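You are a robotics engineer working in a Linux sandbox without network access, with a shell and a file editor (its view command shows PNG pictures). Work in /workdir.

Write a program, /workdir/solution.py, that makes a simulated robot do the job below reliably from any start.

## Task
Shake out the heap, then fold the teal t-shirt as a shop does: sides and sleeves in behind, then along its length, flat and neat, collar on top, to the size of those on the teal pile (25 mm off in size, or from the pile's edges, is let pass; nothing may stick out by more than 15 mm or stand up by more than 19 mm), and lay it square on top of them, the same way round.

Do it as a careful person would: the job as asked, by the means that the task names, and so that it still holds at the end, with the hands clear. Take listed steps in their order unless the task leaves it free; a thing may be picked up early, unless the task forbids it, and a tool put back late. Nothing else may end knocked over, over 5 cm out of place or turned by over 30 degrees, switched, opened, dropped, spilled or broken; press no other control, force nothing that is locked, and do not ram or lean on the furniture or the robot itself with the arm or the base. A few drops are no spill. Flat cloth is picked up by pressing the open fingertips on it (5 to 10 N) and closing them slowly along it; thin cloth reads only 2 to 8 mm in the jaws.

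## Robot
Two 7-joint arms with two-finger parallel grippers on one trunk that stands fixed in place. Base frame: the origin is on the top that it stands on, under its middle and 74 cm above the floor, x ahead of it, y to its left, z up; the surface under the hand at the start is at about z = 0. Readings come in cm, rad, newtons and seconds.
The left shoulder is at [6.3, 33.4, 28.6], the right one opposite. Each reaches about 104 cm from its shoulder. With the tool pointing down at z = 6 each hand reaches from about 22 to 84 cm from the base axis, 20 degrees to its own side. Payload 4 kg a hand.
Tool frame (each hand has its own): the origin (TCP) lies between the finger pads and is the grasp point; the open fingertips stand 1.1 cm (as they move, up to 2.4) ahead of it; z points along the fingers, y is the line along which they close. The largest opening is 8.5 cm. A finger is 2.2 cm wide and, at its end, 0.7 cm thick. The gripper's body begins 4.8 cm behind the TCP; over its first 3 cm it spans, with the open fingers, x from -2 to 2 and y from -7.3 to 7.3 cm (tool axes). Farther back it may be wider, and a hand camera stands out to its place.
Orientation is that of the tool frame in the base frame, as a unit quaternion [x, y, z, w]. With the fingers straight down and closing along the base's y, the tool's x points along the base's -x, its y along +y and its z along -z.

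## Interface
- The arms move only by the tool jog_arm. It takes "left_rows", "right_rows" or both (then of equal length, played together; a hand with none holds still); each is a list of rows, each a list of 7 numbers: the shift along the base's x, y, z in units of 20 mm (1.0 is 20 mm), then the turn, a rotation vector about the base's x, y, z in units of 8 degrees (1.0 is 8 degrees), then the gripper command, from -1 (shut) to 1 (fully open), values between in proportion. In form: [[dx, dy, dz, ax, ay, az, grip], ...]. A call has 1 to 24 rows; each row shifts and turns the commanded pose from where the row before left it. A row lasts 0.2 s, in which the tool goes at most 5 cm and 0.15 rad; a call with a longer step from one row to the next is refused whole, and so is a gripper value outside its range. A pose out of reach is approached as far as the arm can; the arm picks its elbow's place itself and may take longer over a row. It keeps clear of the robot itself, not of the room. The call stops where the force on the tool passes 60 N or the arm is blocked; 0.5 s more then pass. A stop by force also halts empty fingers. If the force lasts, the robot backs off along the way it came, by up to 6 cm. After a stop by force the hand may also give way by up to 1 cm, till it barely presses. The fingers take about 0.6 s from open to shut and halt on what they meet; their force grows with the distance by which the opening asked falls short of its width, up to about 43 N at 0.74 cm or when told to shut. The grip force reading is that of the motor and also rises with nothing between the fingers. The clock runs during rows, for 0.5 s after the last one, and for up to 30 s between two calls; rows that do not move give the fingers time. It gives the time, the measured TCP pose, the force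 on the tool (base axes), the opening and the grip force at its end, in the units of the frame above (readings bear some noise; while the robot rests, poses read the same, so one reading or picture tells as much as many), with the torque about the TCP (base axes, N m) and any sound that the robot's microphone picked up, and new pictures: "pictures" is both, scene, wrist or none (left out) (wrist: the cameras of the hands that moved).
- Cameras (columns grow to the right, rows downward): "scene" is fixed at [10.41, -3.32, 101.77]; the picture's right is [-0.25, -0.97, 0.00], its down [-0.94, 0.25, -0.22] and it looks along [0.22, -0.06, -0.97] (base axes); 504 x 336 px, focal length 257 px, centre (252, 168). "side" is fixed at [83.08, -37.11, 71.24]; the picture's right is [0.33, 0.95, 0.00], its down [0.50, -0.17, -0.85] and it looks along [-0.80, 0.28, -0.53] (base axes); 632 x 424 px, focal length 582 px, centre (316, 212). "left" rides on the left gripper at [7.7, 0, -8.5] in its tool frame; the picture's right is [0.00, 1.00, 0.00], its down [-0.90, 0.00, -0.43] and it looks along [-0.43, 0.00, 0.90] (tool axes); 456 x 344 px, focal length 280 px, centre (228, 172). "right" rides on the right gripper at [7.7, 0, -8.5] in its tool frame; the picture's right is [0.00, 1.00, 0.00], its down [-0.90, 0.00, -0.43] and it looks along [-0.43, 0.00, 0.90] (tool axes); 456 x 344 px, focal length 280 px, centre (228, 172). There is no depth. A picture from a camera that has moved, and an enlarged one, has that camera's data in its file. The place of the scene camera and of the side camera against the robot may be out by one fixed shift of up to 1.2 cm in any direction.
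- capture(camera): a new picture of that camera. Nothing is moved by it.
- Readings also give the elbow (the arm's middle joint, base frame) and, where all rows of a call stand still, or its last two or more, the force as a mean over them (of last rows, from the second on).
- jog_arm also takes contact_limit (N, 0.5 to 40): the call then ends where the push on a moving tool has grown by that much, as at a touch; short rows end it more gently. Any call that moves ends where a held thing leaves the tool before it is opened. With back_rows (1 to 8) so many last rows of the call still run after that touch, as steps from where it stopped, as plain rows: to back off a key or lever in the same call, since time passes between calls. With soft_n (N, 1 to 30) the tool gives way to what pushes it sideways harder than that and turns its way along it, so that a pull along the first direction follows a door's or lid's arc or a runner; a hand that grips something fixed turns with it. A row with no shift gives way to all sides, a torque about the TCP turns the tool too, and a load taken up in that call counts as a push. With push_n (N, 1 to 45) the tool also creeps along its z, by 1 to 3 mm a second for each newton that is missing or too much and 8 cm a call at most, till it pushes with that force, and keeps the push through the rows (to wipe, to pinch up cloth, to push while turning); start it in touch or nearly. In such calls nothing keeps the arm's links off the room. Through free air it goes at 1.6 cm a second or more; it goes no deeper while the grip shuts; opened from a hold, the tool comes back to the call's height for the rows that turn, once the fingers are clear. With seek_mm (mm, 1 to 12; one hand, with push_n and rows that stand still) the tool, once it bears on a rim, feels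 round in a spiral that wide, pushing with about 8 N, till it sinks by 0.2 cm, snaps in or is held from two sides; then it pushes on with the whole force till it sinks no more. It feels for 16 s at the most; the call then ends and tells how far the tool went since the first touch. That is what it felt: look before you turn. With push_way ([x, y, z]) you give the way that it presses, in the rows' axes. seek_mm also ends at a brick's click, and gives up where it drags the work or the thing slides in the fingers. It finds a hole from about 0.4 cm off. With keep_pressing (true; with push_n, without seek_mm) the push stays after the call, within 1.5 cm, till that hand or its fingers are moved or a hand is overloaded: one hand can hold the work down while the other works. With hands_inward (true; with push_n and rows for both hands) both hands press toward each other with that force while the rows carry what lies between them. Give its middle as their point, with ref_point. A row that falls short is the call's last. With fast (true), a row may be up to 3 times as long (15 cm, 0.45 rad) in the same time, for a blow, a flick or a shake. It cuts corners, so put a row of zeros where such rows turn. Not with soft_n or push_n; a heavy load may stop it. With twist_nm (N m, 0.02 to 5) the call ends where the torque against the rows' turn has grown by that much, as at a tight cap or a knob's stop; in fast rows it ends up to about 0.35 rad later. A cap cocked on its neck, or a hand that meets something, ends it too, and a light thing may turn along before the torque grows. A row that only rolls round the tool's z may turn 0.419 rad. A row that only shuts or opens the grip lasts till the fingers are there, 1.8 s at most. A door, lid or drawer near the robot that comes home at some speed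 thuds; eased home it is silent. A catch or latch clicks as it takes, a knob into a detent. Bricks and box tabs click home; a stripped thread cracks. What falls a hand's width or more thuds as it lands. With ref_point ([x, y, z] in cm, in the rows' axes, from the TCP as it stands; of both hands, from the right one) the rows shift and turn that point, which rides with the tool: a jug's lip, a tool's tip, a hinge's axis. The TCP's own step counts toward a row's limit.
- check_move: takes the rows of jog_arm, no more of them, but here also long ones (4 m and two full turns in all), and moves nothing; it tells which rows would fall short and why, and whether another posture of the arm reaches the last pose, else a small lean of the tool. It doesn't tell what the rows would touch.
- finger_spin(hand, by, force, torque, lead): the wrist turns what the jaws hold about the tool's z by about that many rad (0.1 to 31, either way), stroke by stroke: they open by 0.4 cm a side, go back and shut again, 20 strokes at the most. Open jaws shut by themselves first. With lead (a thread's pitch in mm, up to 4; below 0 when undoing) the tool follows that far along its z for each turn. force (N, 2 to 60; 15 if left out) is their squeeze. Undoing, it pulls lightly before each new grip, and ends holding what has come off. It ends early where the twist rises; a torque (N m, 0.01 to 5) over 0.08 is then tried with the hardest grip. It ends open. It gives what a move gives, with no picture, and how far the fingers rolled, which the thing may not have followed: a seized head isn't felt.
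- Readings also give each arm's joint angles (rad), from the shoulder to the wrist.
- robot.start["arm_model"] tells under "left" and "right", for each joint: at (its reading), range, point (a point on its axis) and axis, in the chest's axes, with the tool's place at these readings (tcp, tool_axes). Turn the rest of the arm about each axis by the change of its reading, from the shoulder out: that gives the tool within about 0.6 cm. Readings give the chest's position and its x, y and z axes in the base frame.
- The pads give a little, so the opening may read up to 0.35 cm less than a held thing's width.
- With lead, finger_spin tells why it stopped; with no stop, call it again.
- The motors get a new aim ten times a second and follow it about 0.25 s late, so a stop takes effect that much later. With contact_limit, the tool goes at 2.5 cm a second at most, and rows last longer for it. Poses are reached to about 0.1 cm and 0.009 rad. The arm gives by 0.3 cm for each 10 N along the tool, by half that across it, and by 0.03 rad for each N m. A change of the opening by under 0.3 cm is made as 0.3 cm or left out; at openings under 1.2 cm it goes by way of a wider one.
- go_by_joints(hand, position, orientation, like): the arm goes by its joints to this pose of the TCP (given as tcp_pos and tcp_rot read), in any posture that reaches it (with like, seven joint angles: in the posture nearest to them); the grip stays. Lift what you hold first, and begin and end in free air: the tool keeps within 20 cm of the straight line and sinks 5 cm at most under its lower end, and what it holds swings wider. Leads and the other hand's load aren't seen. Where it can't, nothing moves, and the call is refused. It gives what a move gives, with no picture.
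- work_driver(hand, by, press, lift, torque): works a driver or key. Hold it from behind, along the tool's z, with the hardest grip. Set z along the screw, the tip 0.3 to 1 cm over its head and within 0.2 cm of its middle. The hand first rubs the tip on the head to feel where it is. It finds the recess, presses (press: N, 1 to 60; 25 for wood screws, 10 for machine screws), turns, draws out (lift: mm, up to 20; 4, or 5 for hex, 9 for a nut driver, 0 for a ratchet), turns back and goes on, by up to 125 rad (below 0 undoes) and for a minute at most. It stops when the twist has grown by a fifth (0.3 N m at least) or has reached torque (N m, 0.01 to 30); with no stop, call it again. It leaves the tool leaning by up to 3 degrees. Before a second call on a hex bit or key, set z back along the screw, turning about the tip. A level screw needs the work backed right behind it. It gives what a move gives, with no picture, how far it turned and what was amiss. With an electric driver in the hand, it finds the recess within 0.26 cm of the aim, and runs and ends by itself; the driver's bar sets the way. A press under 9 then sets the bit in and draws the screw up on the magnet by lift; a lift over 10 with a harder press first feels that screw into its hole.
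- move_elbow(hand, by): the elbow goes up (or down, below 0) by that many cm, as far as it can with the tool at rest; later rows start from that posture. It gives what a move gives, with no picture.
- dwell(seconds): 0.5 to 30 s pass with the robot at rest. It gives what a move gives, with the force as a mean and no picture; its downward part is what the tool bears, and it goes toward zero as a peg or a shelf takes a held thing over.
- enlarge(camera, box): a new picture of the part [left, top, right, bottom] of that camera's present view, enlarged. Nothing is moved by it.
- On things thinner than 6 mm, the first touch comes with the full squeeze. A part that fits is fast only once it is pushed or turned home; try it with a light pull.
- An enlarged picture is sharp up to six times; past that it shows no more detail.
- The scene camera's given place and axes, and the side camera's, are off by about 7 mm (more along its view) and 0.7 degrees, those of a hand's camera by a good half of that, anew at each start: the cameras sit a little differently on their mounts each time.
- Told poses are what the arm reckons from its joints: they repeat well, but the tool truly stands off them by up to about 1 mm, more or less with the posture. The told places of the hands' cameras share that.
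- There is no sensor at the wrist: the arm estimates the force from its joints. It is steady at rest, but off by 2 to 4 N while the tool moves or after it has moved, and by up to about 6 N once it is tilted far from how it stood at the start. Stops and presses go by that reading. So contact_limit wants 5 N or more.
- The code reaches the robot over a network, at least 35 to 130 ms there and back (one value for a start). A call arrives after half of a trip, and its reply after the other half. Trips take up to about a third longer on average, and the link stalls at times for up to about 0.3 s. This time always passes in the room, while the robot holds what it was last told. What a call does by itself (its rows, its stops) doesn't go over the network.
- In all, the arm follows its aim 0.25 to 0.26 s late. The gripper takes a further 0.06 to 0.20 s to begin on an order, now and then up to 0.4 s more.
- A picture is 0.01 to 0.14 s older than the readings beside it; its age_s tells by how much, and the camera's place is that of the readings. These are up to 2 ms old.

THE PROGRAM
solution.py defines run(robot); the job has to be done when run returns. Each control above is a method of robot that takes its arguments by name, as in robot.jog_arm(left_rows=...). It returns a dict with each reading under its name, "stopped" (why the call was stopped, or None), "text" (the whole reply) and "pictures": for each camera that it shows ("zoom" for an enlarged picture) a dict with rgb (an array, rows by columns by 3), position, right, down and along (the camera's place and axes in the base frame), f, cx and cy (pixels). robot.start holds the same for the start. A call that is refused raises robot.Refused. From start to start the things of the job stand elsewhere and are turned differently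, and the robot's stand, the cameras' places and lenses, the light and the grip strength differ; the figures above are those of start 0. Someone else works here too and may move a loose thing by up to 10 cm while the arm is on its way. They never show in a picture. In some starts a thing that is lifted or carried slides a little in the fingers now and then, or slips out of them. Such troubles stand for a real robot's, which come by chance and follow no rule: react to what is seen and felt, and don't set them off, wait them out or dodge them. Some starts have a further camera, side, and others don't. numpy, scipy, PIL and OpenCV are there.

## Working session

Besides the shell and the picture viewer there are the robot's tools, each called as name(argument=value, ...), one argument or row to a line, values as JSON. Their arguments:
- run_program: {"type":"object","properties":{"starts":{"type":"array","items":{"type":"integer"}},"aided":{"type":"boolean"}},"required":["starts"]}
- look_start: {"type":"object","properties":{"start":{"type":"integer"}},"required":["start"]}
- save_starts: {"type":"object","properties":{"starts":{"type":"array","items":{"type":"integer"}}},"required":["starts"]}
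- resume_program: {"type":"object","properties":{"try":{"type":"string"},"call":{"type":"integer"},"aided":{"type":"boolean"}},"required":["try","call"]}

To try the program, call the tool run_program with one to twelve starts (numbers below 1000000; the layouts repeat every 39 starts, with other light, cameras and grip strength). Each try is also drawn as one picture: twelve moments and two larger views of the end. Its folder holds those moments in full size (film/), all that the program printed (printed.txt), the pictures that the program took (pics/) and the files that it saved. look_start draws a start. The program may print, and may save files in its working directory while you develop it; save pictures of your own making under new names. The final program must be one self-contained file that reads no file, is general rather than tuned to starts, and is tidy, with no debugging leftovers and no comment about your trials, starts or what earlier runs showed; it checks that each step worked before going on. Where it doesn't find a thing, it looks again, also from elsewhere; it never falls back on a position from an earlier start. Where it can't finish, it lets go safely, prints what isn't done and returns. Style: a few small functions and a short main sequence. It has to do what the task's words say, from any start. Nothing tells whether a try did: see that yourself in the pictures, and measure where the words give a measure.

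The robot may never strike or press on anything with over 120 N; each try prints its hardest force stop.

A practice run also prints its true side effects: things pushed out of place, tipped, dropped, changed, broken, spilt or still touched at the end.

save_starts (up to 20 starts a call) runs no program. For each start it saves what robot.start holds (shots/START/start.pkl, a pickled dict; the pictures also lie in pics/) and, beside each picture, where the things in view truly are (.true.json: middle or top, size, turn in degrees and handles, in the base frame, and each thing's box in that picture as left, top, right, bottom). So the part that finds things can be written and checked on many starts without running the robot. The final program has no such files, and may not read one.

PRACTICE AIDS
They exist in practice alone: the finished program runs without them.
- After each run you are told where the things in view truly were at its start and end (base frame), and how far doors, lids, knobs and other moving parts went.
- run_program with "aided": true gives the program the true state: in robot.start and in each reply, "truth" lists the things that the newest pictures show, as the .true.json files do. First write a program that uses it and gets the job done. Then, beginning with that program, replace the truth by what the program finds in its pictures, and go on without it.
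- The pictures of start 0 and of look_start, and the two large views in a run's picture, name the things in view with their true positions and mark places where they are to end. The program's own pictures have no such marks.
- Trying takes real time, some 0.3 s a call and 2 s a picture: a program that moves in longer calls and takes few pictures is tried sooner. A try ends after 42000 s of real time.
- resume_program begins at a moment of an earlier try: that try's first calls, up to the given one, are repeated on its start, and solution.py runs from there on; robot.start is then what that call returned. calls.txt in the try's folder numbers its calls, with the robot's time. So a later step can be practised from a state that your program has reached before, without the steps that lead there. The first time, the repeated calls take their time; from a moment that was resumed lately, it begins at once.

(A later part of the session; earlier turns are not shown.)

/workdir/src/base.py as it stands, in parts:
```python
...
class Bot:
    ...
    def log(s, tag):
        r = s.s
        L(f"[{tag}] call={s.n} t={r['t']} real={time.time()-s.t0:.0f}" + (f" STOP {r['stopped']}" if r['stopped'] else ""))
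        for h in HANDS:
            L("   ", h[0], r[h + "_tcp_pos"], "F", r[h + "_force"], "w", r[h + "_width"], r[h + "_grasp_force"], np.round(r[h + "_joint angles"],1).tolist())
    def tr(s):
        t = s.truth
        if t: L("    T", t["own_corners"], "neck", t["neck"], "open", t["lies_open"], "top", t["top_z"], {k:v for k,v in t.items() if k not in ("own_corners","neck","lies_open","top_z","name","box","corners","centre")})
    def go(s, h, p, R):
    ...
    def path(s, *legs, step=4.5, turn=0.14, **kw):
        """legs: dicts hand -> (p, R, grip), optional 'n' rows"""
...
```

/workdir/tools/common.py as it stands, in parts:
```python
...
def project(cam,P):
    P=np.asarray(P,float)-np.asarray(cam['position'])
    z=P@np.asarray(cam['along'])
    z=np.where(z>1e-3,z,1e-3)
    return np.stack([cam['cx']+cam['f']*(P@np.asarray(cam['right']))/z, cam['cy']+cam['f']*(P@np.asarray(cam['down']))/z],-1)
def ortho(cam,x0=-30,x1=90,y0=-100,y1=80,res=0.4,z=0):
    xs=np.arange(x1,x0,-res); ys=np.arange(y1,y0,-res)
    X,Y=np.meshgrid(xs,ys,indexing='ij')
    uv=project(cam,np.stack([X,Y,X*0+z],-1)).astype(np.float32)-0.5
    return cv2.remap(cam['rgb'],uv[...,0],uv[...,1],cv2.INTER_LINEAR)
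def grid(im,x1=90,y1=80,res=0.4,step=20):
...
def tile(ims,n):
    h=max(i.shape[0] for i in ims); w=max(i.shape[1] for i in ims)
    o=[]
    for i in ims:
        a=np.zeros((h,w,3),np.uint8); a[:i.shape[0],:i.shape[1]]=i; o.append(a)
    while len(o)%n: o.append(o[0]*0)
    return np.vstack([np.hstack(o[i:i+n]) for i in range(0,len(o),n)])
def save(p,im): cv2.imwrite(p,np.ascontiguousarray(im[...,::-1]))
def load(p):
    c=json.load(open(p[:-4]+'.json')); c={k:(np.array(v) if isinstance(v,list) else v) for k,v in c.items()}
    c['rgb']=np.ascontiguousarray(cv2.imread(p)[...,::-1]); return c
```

```bash
cd /workdir; ls runs/006_start1 | tr '\n' ' '; cat runs/006_start1/log.txt | cut -c1-200; grep -H '!!' runs/006*/log.txt | cut -c1-200; tail -qn4 runs/006*/log.txt | grep real
```

```text
calls.txt film film.png log.txt p009_hang_right.pkl p011_hang2_right.pkl p013_pre_right.pkl p015_got_right.pkl p017_diag_scene.pkl p018_diag_side.pkl p020_diag2_scene.pkl p021_diag2_side.pkl p023_laid_scene.pkl p024_laid_side.pkl p026_see_left.pkl p027_see_scene.pkl p031_s1_scene.pkl p032_s1_side.pkl p034_s1b_scene.pkl p035_s1b_side.pkl p037_flat_scene.pkl p038_flat_side.pkl p042_top_right.pkl p043_top_scene.pkl p044_top_side.pkl pics printed.txt solution.py [start 1 k=0] call=0 t=0.0 real=0
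    l [43.41, 15.15, 35.92] F [0.0, 0.0, 0.0] w 8.52 0.0 [0.1, 0.3, -0.5, 1.4, 0.1, 1.5, 2.6]
    r [43.07, -16.12, 31.69] F [0.0, 0.0, 0.0] w 8.52 0.1 [-0.1, 0.3, -0.8, 1.5, 0.2, 1.4, 2.5]
    T [[35.8, -2.7, 0.4], [25.4, -5.8, 0.2], [34.0, 9.3, 1.2], [33.4, -9.6, 0.1]] neck [15.2, -1.0, 0.4] open 0.12 top 14.5 {}
[near] call=4 t=25.9 real=34
    l [33.21, 7.99, 3.17] F [-1.2, 0.0, 0.5] w 5.03 0.1 [0.7, 0.6, 0.0, 2.1, -0.0, 0.4, -1.8]
    r [54.02, -37.96, 27.02] F [-0.4, -1.8, -2.4] w 8.52 0.1 [-0.7, 1.0, 0.0, 1.5, -1.2, 1.9, -0.6]
[shut] call=5 t=33.8 real=387
    l [33.21, 7.93, 2.78] F [0.0, -1.1, 6.9] w 0.48 4.9 [0.8, 0.6, 0.0, 2.1, -0.0, 0.4, -1.8]
    r [54.02, -37.96, 27.02] F [-0.3, -1.8, -2.3] w 8.52 0.1 [-0.7, 1.0, 0.0, 1.5, -1.2, 1.9, -0.6]
[lift] call=7 t=40.5 real=611
    l [47.97, -5.96, 98.66] F [1.8, -1.2, -3.0] w 0.41 2.7 [0.6, 0.1, -0.2, 0.6, 0.1, 0.6, -0.1]
    r [54.02, -37.96, 27.02] F [-0.1, -2.1, -2.4] w 8.52 0.0 [-0.7, 1.0, 0.0, 1.5, -1.2, 1.9, -0.6]
[hang] call=9 t=44.6 real=704
    l [47.95, -5.98, 98.65] F [1.4, -0.5, -3.2] w 0.41 3.0 [0.7, 0.1, -0.1, 0.6, 0.1, 0.6, -0.1]
    r [54.03, -37.96, 27.02] F [-0.1, -2.1, -2.5] w 8.52 0.0 [-0.7, 1.0, 0.0, 1.5, -1.2, 1.9, -0.6]
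    T [[50.3, -3.1, 21.1], [54.4, -13.0, 43.4], [49.1, -7.2, 101.1], [56.9, -10.0, 30.0]] neck [43.3, -12.2, 63.5] open 0.07 top 101.1 {}
[hang2] call=11 t=45.8 real=728
    l [47.95, -5.98, 98.66] F [0.8, -0.4, -2.4] w 0.41 2.7 [0.7, 0.1, -0.1, 0.6, 0.1, 0.6, -0.1]
    r [41.98, -36.02, 26.97] F [0.3, -1.0, -3.6] w 8.52 0.0 [-0.9, 0.9, -0.1, 1.9, -0.9, 1.8, -0.4]
    T [[50.1, -3.1, 21.2], [54.2, -13.0, 43.5], [49.1, -7.2, 101.1], [56.7, -10.1, 30.1]] neck [43.3, -12.1, 63.5] open 0.06 top 101.1 {}
[pre] call=13 t=48.2 real=774
    l [47.94, -5.96, 98.67] F [1.2, -0.1, -2.5] w 0.41 2.8 [0.7, 0.1, -0.1, 0.6, 0.1, 0.6, -0.1]
    r [47.72, -14.93, 22.69] F [0.0, -0.1, -3.3] w 8.52 0.0 [-0.5, 1.0, -0.3, 2.1, -1.4, 1.4, -0.2]
    T [[50.1, -3.1, 21.2], [54.2, -13.0, 43.5], [49.1, -7.2, 101.1], [56.7, -10.0, 30.1]] neck [43.2, -12.1, 63.5] open 0.06 top 101.1 {}
[got] call=15 t=58.0 real=993
    l [47.94, -5.97, 98.67] F [1.2, -0.2, -2.5] w 0.41 1.6 [0.7, 0.1, -0.1, 0.6, 0.1, 0.6, -0.1]
    r [50.29, -2.65, 22.91] F [1.0, 0.4, -3.6] w 0.27 22.3 [-0.3, 1.0, -0.4, 2.1, -1.7, 1.2, -0.1]
    T [[50.4, -2.5, 22.1], [54.2, -13.0, 43.5], [49.1, -7.2, 101.1], [56.8, -10.0, 30.1]] neck [43.2, -11.8, 63.5] open 0.06 top 101.1 {}
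[diag] call=18 t=62.1 real=1116
    l [27.98, 18.06, 54.07] F [-0.7, -1.7, -1.5] w 0.41 3.0 [0.5, -0.2, -0.0, 1.3, -0.0, 1.8, -0.9]
    r [27.94, -49.88, 51.99] F [-1.5, 2.4, -1.3] w 0.27 23.0 [-0.7, -0.1, -0.0, 1.3, -0.0, 1.8, -0.9]
    T [[28.0, -50.7, 51.9], [31.3, -32.9, 39.3], [30.3, 18.4, 52.5], [24.5, -31.6, 4.4]] neck [29.6, 3.5, 16.9] open 0.15 top 53.6 {}
[diag2] call=21 t=63.6 real=1163
    l [27.98, 18.02, 54.04] F [0.9, -1.4, -2.4] w 0.41 2.4 [0.6, -0.2, -0.0, 1.3, -0.0, 1.8, -0.9]
    r [27.98, -49.89, 51.97] F [-1.5, 2.0, -0.3] w 0.27 22.9 [-0.7, -0.1, -0.0, 1.3, -0.0, 1.8, -0.9]
    T [[28.0, -50.7, 51.8], [31.2, -32.6, 39.4], [30.4, 18.4, 52.4], [28.3, -31.7, 4.3]] neck [30.4, 3.6, 16.8] open 0.15 top 53.6 {}
[laid] call=24 t=67.7 real=1313
    l [62.03, 17.97, 14.03] F [-1.0, -0.9, -2.6] w 0.41 2.5 [0.3, 0.8, 0.1, 1.2, -0.1, 1.1, -0.5]
    r [61.86, -50.06, 14.11] F [-1.6, 0.5, -1.0] w 0.27 22.9 [-0.4, 0.8, -0.2, 1.2, 0.1, 1.1, -1.4]
    T [[61.9, -50.8, 13.9], [62.4, -32.7, 1.0], [64.1, 18.5, 12.1], [29.2, -32.6, 0.1]] neck [37.9, 2.9, 0.2] open 0.47 top 15.8 {}
[see] call=27 t=72.9 real=1485
    l [32.02, -17.91, 31.95] F [0.3, 0.6, -1.2] w 8.52 0.0 [1.0, 0.7, -0.2, 0.9, 0.1, 1.6, -0.4]
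    r [61.88, -50.04, 14.09] F [-1.6, 0.5, -0.9] w 0.27 23.0 [-0.4, 0.8, -0.2, 1.2, 0.1, 1.1, -1.4]
    T [[61.9, -50.8, 13.8], [62.3, -32.8, 0.9], [62.5, 19.2, 7.4], [29.2, -32.6, 0.1]] neck [37.9, 2.9, 0.2] open 0.48 top 15.8 {}
[near] call=28 t=76.9 real=1601
    l [30.27, -31.78, 3.17] F [2.1, 0.5, -0.8] w 5.03 0.0 [1.2, 1.2, 0.1, 0.7, -0.1, 1.3, -1.8]
    r [61.87, -50.05, 14.09] F [-1.6, 0.6, -0.9] w 0.27 23.1 [-0.4, 0.8, -0.2, 1.2, 0.1, 1.1, -1.4]
[shut] call=29 t=88.5 real=2107
    l [30.47, -32.08, 2.72] F [0.6, -1.2, 7.4] w 0.48 4.0 [1.2, 1.2, 0.1, 0.7, -0.1, 1.2, -1.8]
    r [61.87, -50.05, 14.1] F [-1.7, 0.5, -1.0] w 0.27 22.8 [-0.4, 0.8, -0.2, 1.2, 0.1, 1.1, -1.4]
[s1] call=32 t=93.4 real=2281
    l [39.84, -2.71, 73.35] F [1.2, -0.7, -0.8] w 0.41 2.4 [1.0, 0.1, 0.2, 0.7, -0.0, 1.5, -0.8]
    r [40.12, -46.98, 65.85] F [-1.6, 2.7, -0.1] w 0.27 22.7 [-0.5, -0.1, -0.1, 0.9, -0.0, 1.8, -1.2]
    T [[40.2, -47.8, 65.9], [36.7, -40.2, 27.4], [46.2, -7.1, 3.1], [40.0, -3.7, 72.0]] neck [34.8, -2.1, 35.1] open 0.11 top 72.5 {}
[s1b] call=35 t=96.9 real=2375
    l [39.89, -2.67, 73.33] F [0.9, -1.5, -1.7] w 0.41 2.8 [0.9, 0.1, 0.1, 0.7, -0.0, 1.4, -0.8]
    r [40.16, -46.96, 65.81] F [-2.2, 1.0, -0.2] w 0.27 23.0 [-0.6, -0.1, -0.1, 0.9, -0.0, 1.8, -1.2]
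    T [[40.2, -47.8, 65.8], [36.8, -40.4, 27.3], [46.3, -7.4, 3.6], [40.1, -3.6, 72.1]] neck [35.7, -1.1, 35.1] open 0.12 top 72.5 {}
[flat] call=38 t=103.1 real=2494
    l [79.99, -3.08, 8.09] F [1.2, -0.6, -1.4] w 0.41 2.4 [0.5, 1.2, 0.2, 0.6, -0.3, 0.9, -0.4]
    r [71.96, -47.01, 5.06] F [-1.7, 0.4, -0.5] w 0.27 22.9 [-0.3, 1.1, -0.2, 0.8, 0.2, 1.2, -1.4]
    T [[72.0, -47.8, 4.8], [41.2, -41.6, 0.8], [25.1, -7.0, 0.1], [79.9, -3.4, 6.5]] neck [46.8, -1.9, 2.1] open 0.56 top 7.3 {}
[top] call=44 t=113.7 real=2545
    l [40.06, 34.93, 40.0] F [-1.9, -0.5, -2.9] w 8.52 0.1 [0.4, 0.1, 0.5, 1.5, -0.0, 1.6, 0.1]
    r [44.1, -24.97, 59.25] F [-0.1, 1.4, 0.2] w 8.52 0.0 [0.2, 0.0, -0.1, 1.0, 0.1, 1.8, -0.2]
    T [[77.4, -46.1, -5.2], [41.1, -41.6, 0.8], [25.1, -7.0, 0.1], [73.9, -4.6, -9.0]] neck [46.7, -1.9, 2.1] open 0.55 top 5.6 {}
runs/006_start0/log.txt:  !! call 30 stopped in row 14 (right hand): the arm was blocked; the commanded pose is now the measured one
runs/006_start0/log.txt:  !! call 36 stopped in row 5 (right hand): the arm was blocked; the commanded pose is now the measured one
runs/006_start28/log.txt:  !! call 30 stopped in row 15 (left hand): the held thing left the tool; the commanded pose is now the measured one
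[top] call=44 t=107.1 real=2356
[top] call=44 t=113.7 real=2545
[top] call=45 t=103.6 real=2312
[top] call=45 t=108.9 real=2507
[top] call=45 t=108.8 real=2477
[top] call=45 t=105.7 real=2402
[top] call=45 t=106.3 real=2438
[top] call=45 t=107.6 real=2440
[top] call=43 t=107.9 real=2506
[top] call=45 t=100.3 real=2353
[top] call=44 t=109.6 real=2403
[top] call=45 t=108.1 real=2461
```

```bash
cd /workdir; cat > tools/pk.py <<'E'
import sys,glob,os; sys.path.insert(0,'tools')
from common import *
# usage: pk.py out ncol scale mode pattern...   mode: raw | ortho
out,n,sc,mode=sys.argv[1],int(sys.argv[2]),float(sys.argv[3]),sys.argv[4]
ims=[]
key=lambda f:(f.split('/')[1].split('_')[0],int(f.split('/')[1].split('start')[-1].split('_')[0]) if 'start' in f.split('/')[1] else 0,f)
for pat in sys.argv[5:]:
    for f in sorted(glob.glob(pat),key=key):
        d=pickle.load(open(f,'rb')); c=d['pic']; t=d['truth']
        pts=(t['own_corners']+[t['neck']]) if t else []
        if mode=='ortho':
            res=0.25/sc; im=ortho(c,0,85,-75,35,res); uv=[((35-p[1])/res,(85-p[0])/res) for p in pts]
            im=grid(im,85,35,res)
        else:
            k=sc*456/c['rgb'].shape[1]
            im=np.ascontiguousarray(cv2.resize(c['rgb'],None,fx=k,fy=k,interpolation=cv2.INTER_AREA)); uv=[project(c,p)*k for p in pts]
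        for i,p in enumerate(uv):
            if np.abs(p).max()<3000: cv2.circle(im,(int(p[0]),int(p[1])),2,[(255,0,0),(255,128,0),(255,0,255),(80,80,255),(255,255,255)][i],-1)
        cv2.putText(im,f.split('/')[1].split('start')[-1]+' '+os.path.basename(f)[1:-4],(3,24),0,0.45,(255,255,0),1)
        ims.append(im)
save(out,tile(ims,n))
E
python3 tools/pk.py view/a.png 4 0.9 ortho 'runs/006*/*top_right.pkl'; python3 tools/pk.py view/b.png 4 0.8 raw 'runs/006*/*see_left.pkl'
```

```text
(no output)
```

View /workdir/view/a.png

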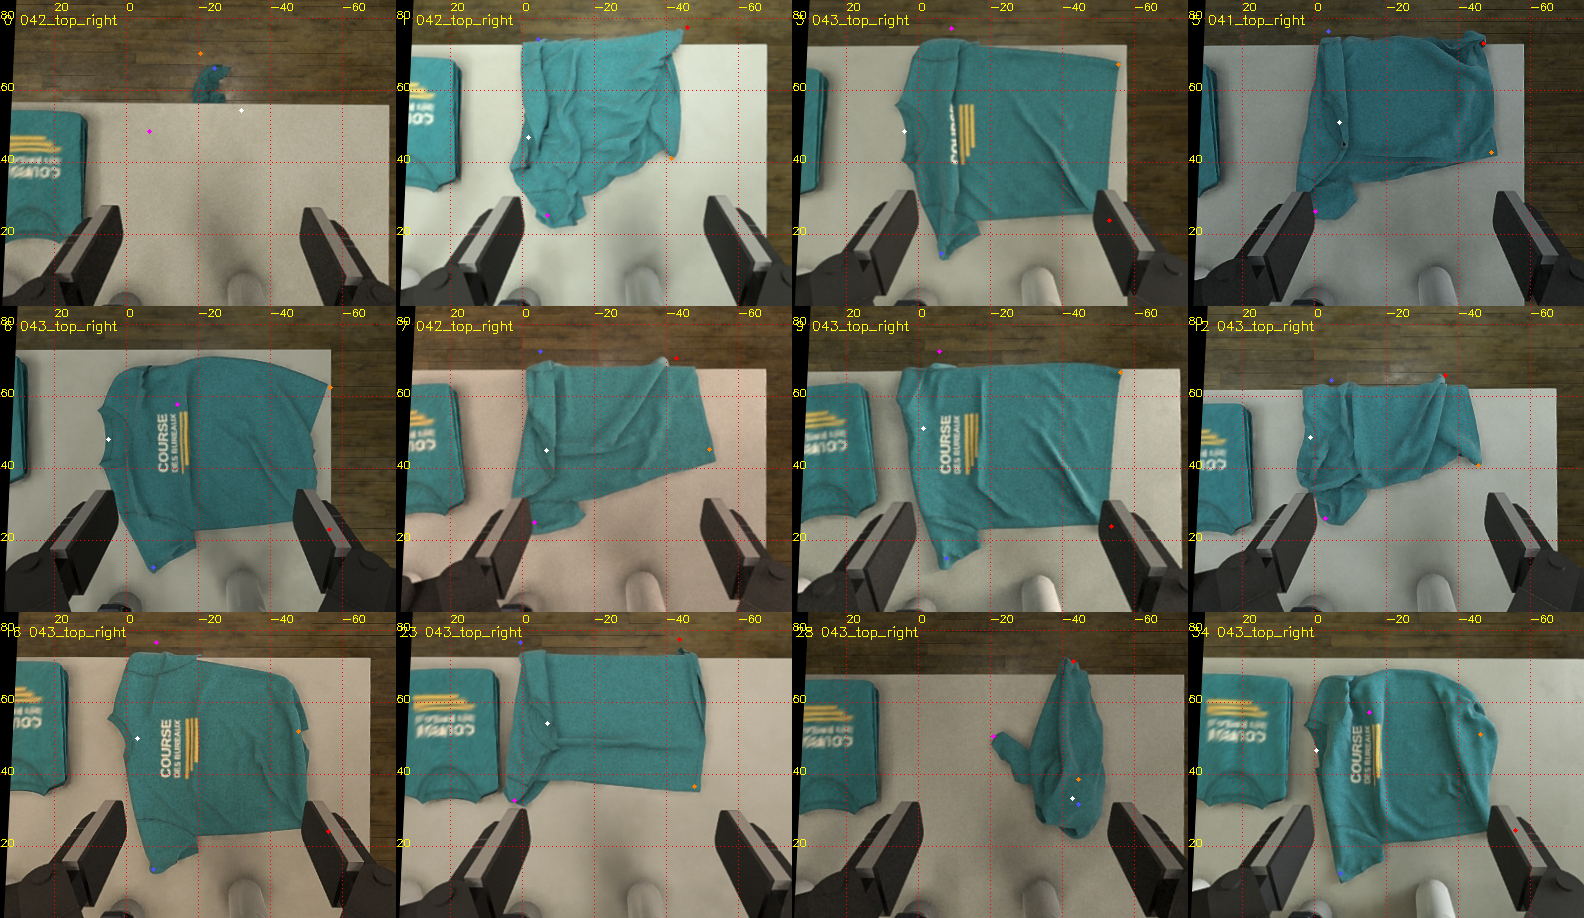

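View /workdir/view/b.png

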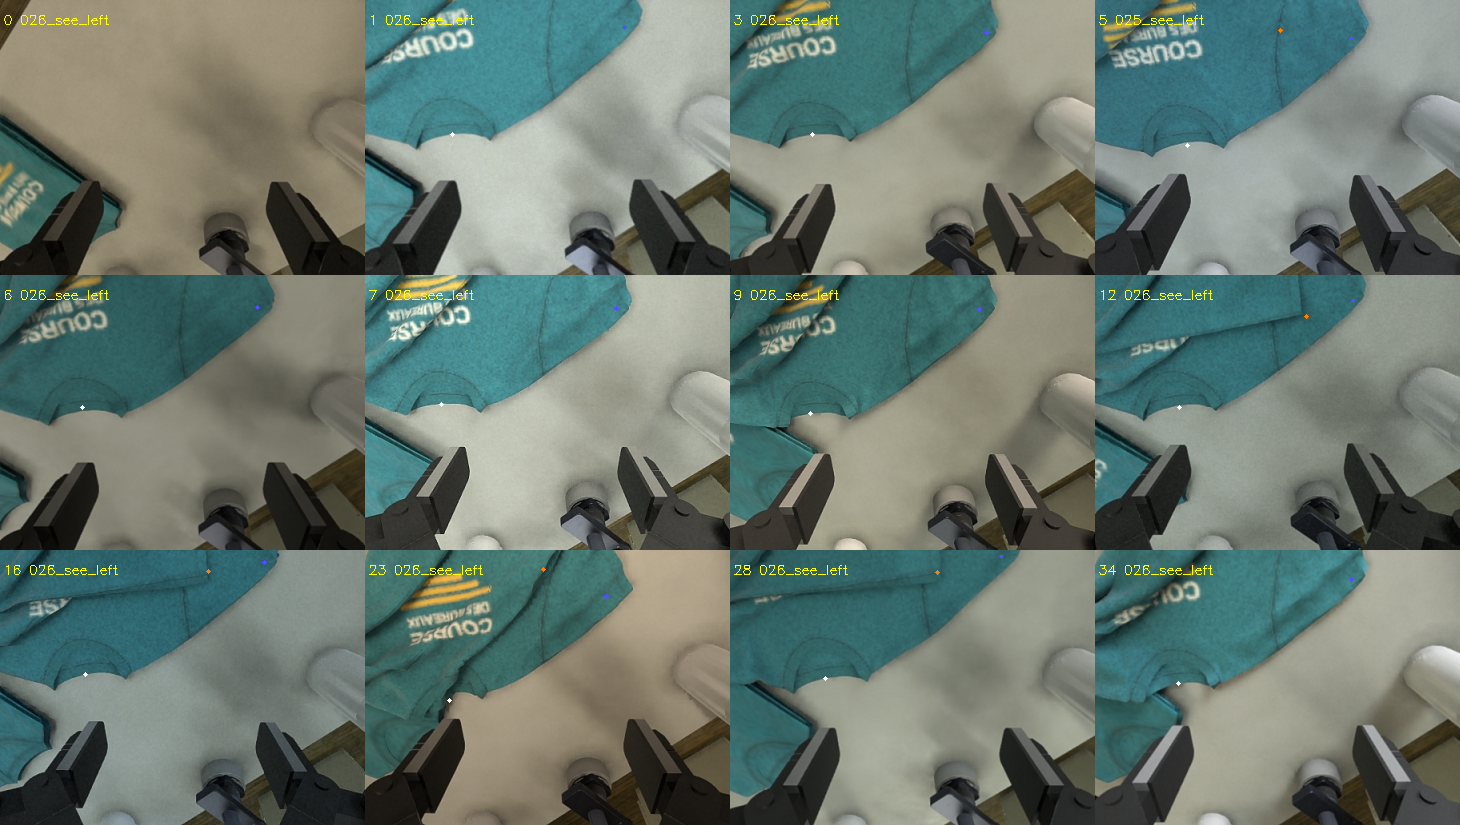

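```bash
cd /workdir; cat > tools/lg.py <<'E'
import sys,re,glob
# lg.py run tag hand
run,tags=sys.argv[1],sys.argv[2].split(',')
for f in sorted(glob.glob(f'runs/{run}*/log.txt'),key=lambda f:int(re.findall(r'\d+',f)[1])):
    L=open(f).read().split('\n'); prev=0; o=[]
    for i,l in enumerate(L):
        m=re.match(r'\[(\S+).*\] call=(\d+) t=([\d.]+)',l)
        if m:
            t=float(m[3])
            if m[1] in tags:
                w=[re.search(r'w ([\d.-]+) ([\d.-]+)',L[i+k]).groups() for k in (1,2)]
                o.append(f"{m[1]} dt={t-prev:.1f} L{w[0][0]}/{w[0][1]} R{w[1][0]}/{w[1][1]}")
            prev=t
    print(f.split('/')[1][4:],' | '.join(o))
E
python3 tools/lg.py 006 shut,got,s1b; grep -A3 -E '^\[(near|shut|s1|laid|see|diag2)\]' runs/006_start0/log.txt | cut -c1-170 | tail -24;  python3 tools/pk.py view/a.png 6 0.58 raw 'runs/006*start[136]/*hang_right.pkl' 'runs/006*start[136]/*hang2_right.pkl' 'runs/006*start[136]/*pre_right.pkl' 'runs/006*start[136]/*got_right.pkl' 'runs/006*start[1369]/*s1b_side.pkl' 'runs/006*start[1]6/*s1b_side.pkl' 'runs/006*start34/*s1b_side.pkl' 'runs/006*start[1369]/*diag2_side.pkl' 'runs/006*start[1]6/*diag2_side.pkl' 'runs/006*start0/*laid_side.pkl'
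```

```text
start0 shut dt=8.0 L0.4/11.2 R8.52/0.0 | got dt=8.8 L0.36/9.9 R0.24/28.1 | shut dt=10.6 L2.56/0.1 R0.24/27.8 | s1b dt=2.5 L0.52/42.2 R0.24/27.9
start1 shut dt=7.9 L0.48/4.9 R8.52/0.1 | got dt=9.8 L0.41/1.6 R0.27/22.3 | shut dt=11.6 L0.48/4.0 R0.27/22.8 | s1b dt=3.5 L0.41/2.8 R0.27/23.0
start3 shut dt=8.3 L0.48/3.3 R8.53/0.1 | got dt=10.0 L0.32/25.0 R0.24/18.1 | shut dt=8.0 L0.44/4.8 R0.24/18.7 | s1b dt=3.4 L0.4/4.2 R0.24/19.0
start5 shut dt=8.2 L0.44/6.8 R8.52/0.1 | got dt=10.3 L0.4/5.6 R0.28/44.9 | shut dt=7.6 L0.36/11.1 R0.24/44.7 | s1b dt=3.5 L0.36/10.5 R0.24/44.5
start6 shut dt=9.0 L0.38/6.4 R8.5/0.0 | got dt=9.1 L0.38/5.2 R0.35/22.8 | shut dt=8.2 L0.38/5.2 R0.35/22.7 | s1b dt=3.6 L0.24/35.3 R0.35/22.3
start7 shut dt=7.7 L0.43/3.3 R8.52/0.1 | got dt=8.5 L0.29/31.0 R0.24/12.7 | shut dt=8.4 L0.41/6.1 R0.24/12.4 | s1b dt=4.3 L0.36/5.3 R0.24/12.8
start9 shut dt=7.3 L0.4/6.6 R8.53/0.0 | got dt=10.2 L0.4/5.3 R0.28/27.3 | shut dt=8.4 L0.4/9.0 R0.28/27.5 | s1b dt=3.5 L0.36/7.3 R0.28/27.6
start12 shut dt=4.4 L0.36/35.9 R8.52/0.0 | got dt=9.0 L0.33/35.6 R0.33/22.6 | shut dt=7.0 L0.23/8.4 R0.33/21.6 | s1b dt=3.5 L0.23/7.8 R0.33/21.9
start16 shut dt=7.9 L0.48/6.7 R8.53/0.1 | got dt=8.9 L0.44/5.2 R0.32/26.0 | shut dt=8.0 L0.36/2.8 R0.32/25.7 | s1b dt=3.5 L0.23/25.6 R0.32/25.9
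start23 shut dt=8.1 L0.48/3.8 R8.52/0.1 | got dt=8.4 L0.28/26.2 R0.32/3.6 | shut dt=7.6 L0.52/6.9 R0.32/4.2 | s1b dt=3.5 L0.52/5.5 R0.32/4.0
start28 shut dt=7.1 L0.47/6.6 R8.51/0.0 | got dt=9.8 L0.29/31.2 R0.32/25.7 | shut dt=3.1 L0.0/32.0 R0.32/26.0 | s1b dt=3.5 L0.0/25.0 R0.32/26.4
start34 shut dt=7.2 L0.44/4.8 R8.51/0.0 | got dt=4.6 L0.3/32.6 R0.3/33.2 | shut dt=8.3 L0.41/5.2 R0.3/32.6 | s1b dt=3.6 L0.37/4.4 R0.3/32.7
--
[diag2] call=21 t=64.2 real=1139
    l [27.96, 18.02, 54.02] F [-0.8, -1.3, -1.6] w 0.36 10.2 [0.5, -0.2, -0.0, 1.3, -0.0, 1.8, -0.9]
    r [28.04, -49.97, 51.99] F [-0.3, 0.5, -1.9] w 0.24 28.0 [-0.7, -0.1, -0.1, 1.3, -0.0, 1.8, -0.9]
    T [[28.1, -51.4, 51.3], [34.2, -32.7, 34.6], [30.0, 18.6, 52.7], [29.1, -30.2, 3.2]] neck [31.7, 4.9, 16.4] open 0.2 top 54.3 {}
[laid] call=24 t=67.6 real=1262
    l [62.08, 18.07, 13.97] F [-0.7, -0.2, 0.9] w 0.36 10.3 [0.3, 0.8, 0.1, 1.2, -0.1, 1.1, -0.5]
    r [62.03, -49.97, 14.03] F [-0.4, 0.7, -1.5] w 0.24 27.9 [-0.4, 0.8, -0.2, 1.2, 0.1, 1.1, -1.3]
    T [[62.1, -51.3, 13.2], [67.9, -32.7, -6.5], [63.9, 18.8, 12.5], [29.3, -31.0, 0.1]] neck [39.2, 4.2, 0.2] open 0.51 top 16.4 {}
[see] call=27 t=71.2 real=1385
    l [31.9, -18.08, 32.05] F [-0.7, 0.0, -1.2] w 8.52 0.0 [1.0, 0.7, -0.2, 0.9, 0.1, 1.6, -0.4]
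    r [61.98, -50.0, 14.02] F [1.3, -1.1, -2.8] w 0.24 28.1 [-0.4, 0.8, -0.2, 1.2, 0.1, 1.1, -1.3]
    T [[62.0, -51.3, 13.2], [66.0, -44.0, -28.0], [57.5, -50.7, -63.2], [63.3, -52.0, -39.6]] neck [73.5, -46.1, -53.5] open 0.07 top 16.4 {}
[near] call=28 t=75.4 real=1491
    l [63.2, -50.58, 3.49] F [0.1, 1.0, 7.3] w 5.0 0.5 [1.0, 1.8, 1.0, 0.1, -0.5, -0.1, -0.1]
    r [61.98, -50.0, 14.01] F [1.3, -1.2, -3.1] w 0.24 27.6 [-0.4, 0.8, -0.2, 1.2, 0.1, 1.1, -1.3]
[shut] call=29 t=86.0 real=1823
    l [63.38, -50.51, 3.44] F [3.3, -1.7, 7.1] w 2.56 0.1 [1.0, 1.8, 1.0, 0.0, -0.7, -0.1, 0.1]
    r [61.98, -50.0, 14.02] F [1.8, -1.2, -3.2] w 0.24 27.8 [-0.4, 0.8, -0.2, 1.2, 0.1, 1.1, -1.3]
  !! call 30 stopped in row 14 (right hand): the arm was blocked; the commanded pose is now the measured one
[s1] call=32 t=90.6 real=2043 STOP stopped in row 14 (right hand): the arm was blocked; the commanded pose is now the measured one
    l [51.19, -29.6, 44.14] F [-0.8, -10.4, 6.6] w 0.52 41.5 [1.2, 0.5, 0.3, 1.4, 0.4, 0.1, -0.6]
    r [49.93, -43.03, 43.75] F [0.8, 12.9, 2.2] w 0.24 27.4 [-0.5, 0.1, -0.2, 1.3, -0.1, 1.4, -1.2]
    T [[50.0, -44.4, 43.7], [52.3, -26.6, 15.3], [57.8, -26.2, -19.5], [58.6, -30.9, 2.6]] neck [62.1, -16.3, -10.1] open 0.09 top 47.5 {}
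```

View /workdir/view/a.png

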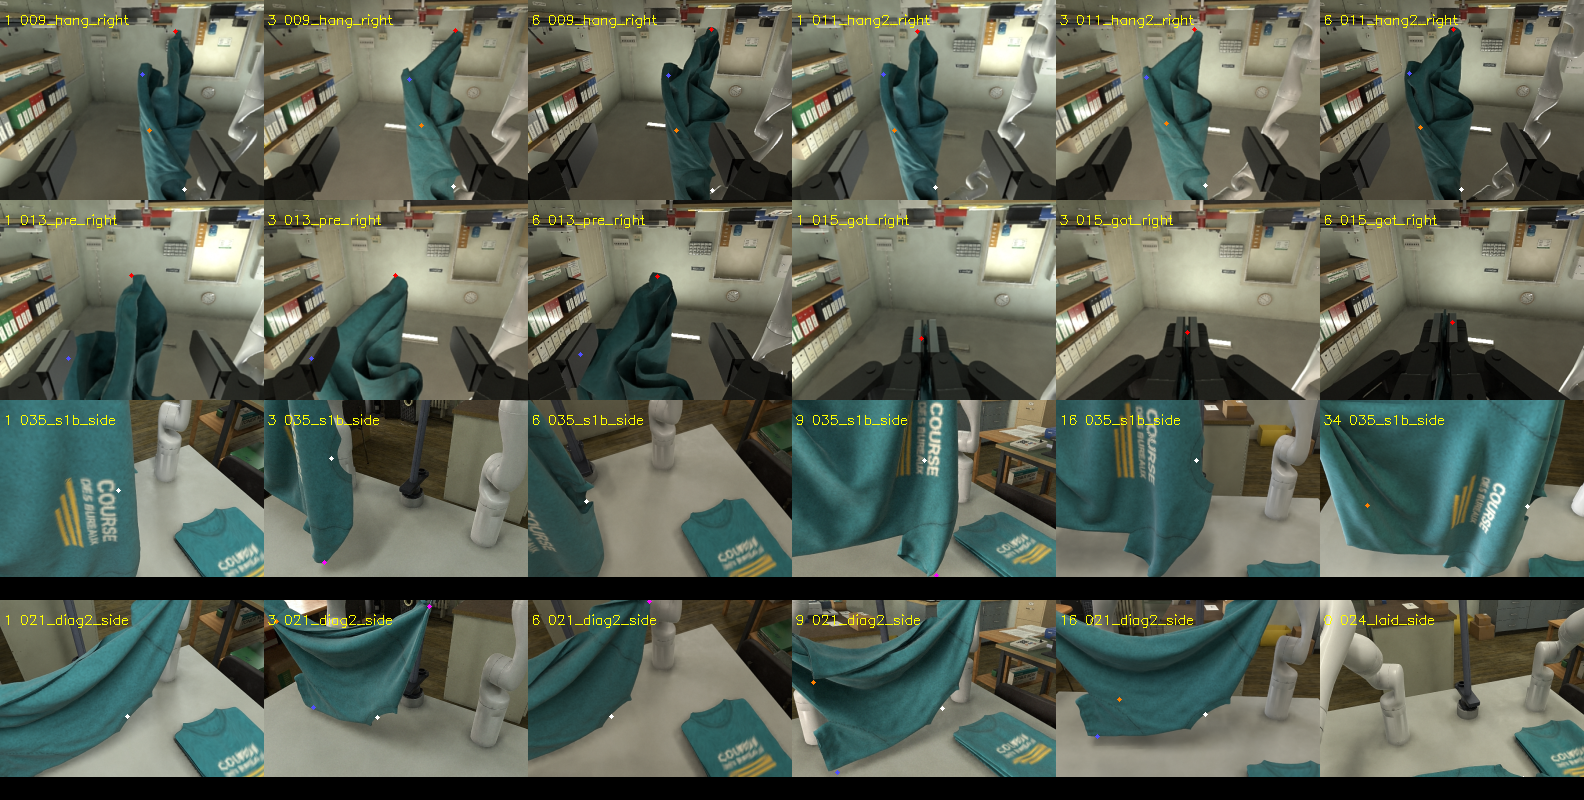

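```bash
cd /workdir; cat > tools/t2.py <<'E'
import sys,glob; sys.path.insert(0,'tools')
from common import *
ims=[]
for f,box in [('runs/006_start6/p043_top_right.pkl',(5,80,-65,20)),('runs/006_start3/p026_see_left.pkl',(5,80,-55,30))]:
    d=pickle.load(open(f,'rb')); res=0.11
    im=ortho(d['pic'],box[0],box[1],box[2],box[3],res,0.3); im=np.clip(im*1.4,0,255).astype(np.uint8)
    ims.append(grid(im,box[1],box[3],res,10)); print(d['truth'])
save('view/a.png',tile(ims,2))
E
python3 tools/t2.py; grep -A3 '^\[top' runs/006*/log.txt | grep -o 'start[0-9]*\|top [0-9.]* {' | uniq | tr '\n' ' '
```

```text
{'name': 'teal t-shirt', 'centre': [44.8, -23.0, 0.6], 'corners': [[23.0, -56.6, 1.6], [62.5, -56.9, 0.7], [64.7, 1.3, 0.4], [10.3, -8.6, 0.8]], 'top_z': 3.7, 'own_corners': [[22.8, -56.4, 0.4], [62.5, -56.9, 0.7], [57.7, -14.3, 0.1], [12.5, -7.5, 1.0]], 'lies_open': 0.79, 'neck': [47.8, 4.9, 0.2]}
{'name': 'teal t-shirt', 'centre': [52.5, -16.3, 1.7], 'corners': [[28.0, -34.3, 0.4], [62.0, -53.5, 14.8], [64.4, 20.1, 1.6], [41.2, 11.0, 0.2]], 'top_z': 16.3, 'own_corners': [[62.1, -53.1, 13.7], [64.7, -33.7, 2.4], [61.0, 21.9, 1.6], [28.7, -31.7, 0.1]], 'lies_open': 0.51, 'neck': [38.3, 3.8, 0.2]}
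start0 start1 top 5.6 { start12 top 5.0 { start16 top 4.0 { start23 top 3.9 { start28 top 7.7 { start3 top 4.1 { start34 top 4.5 { start5 top 4.4 { start6 top 3.7 { start7 top 4.3 { start9 top 3.2 { 
```

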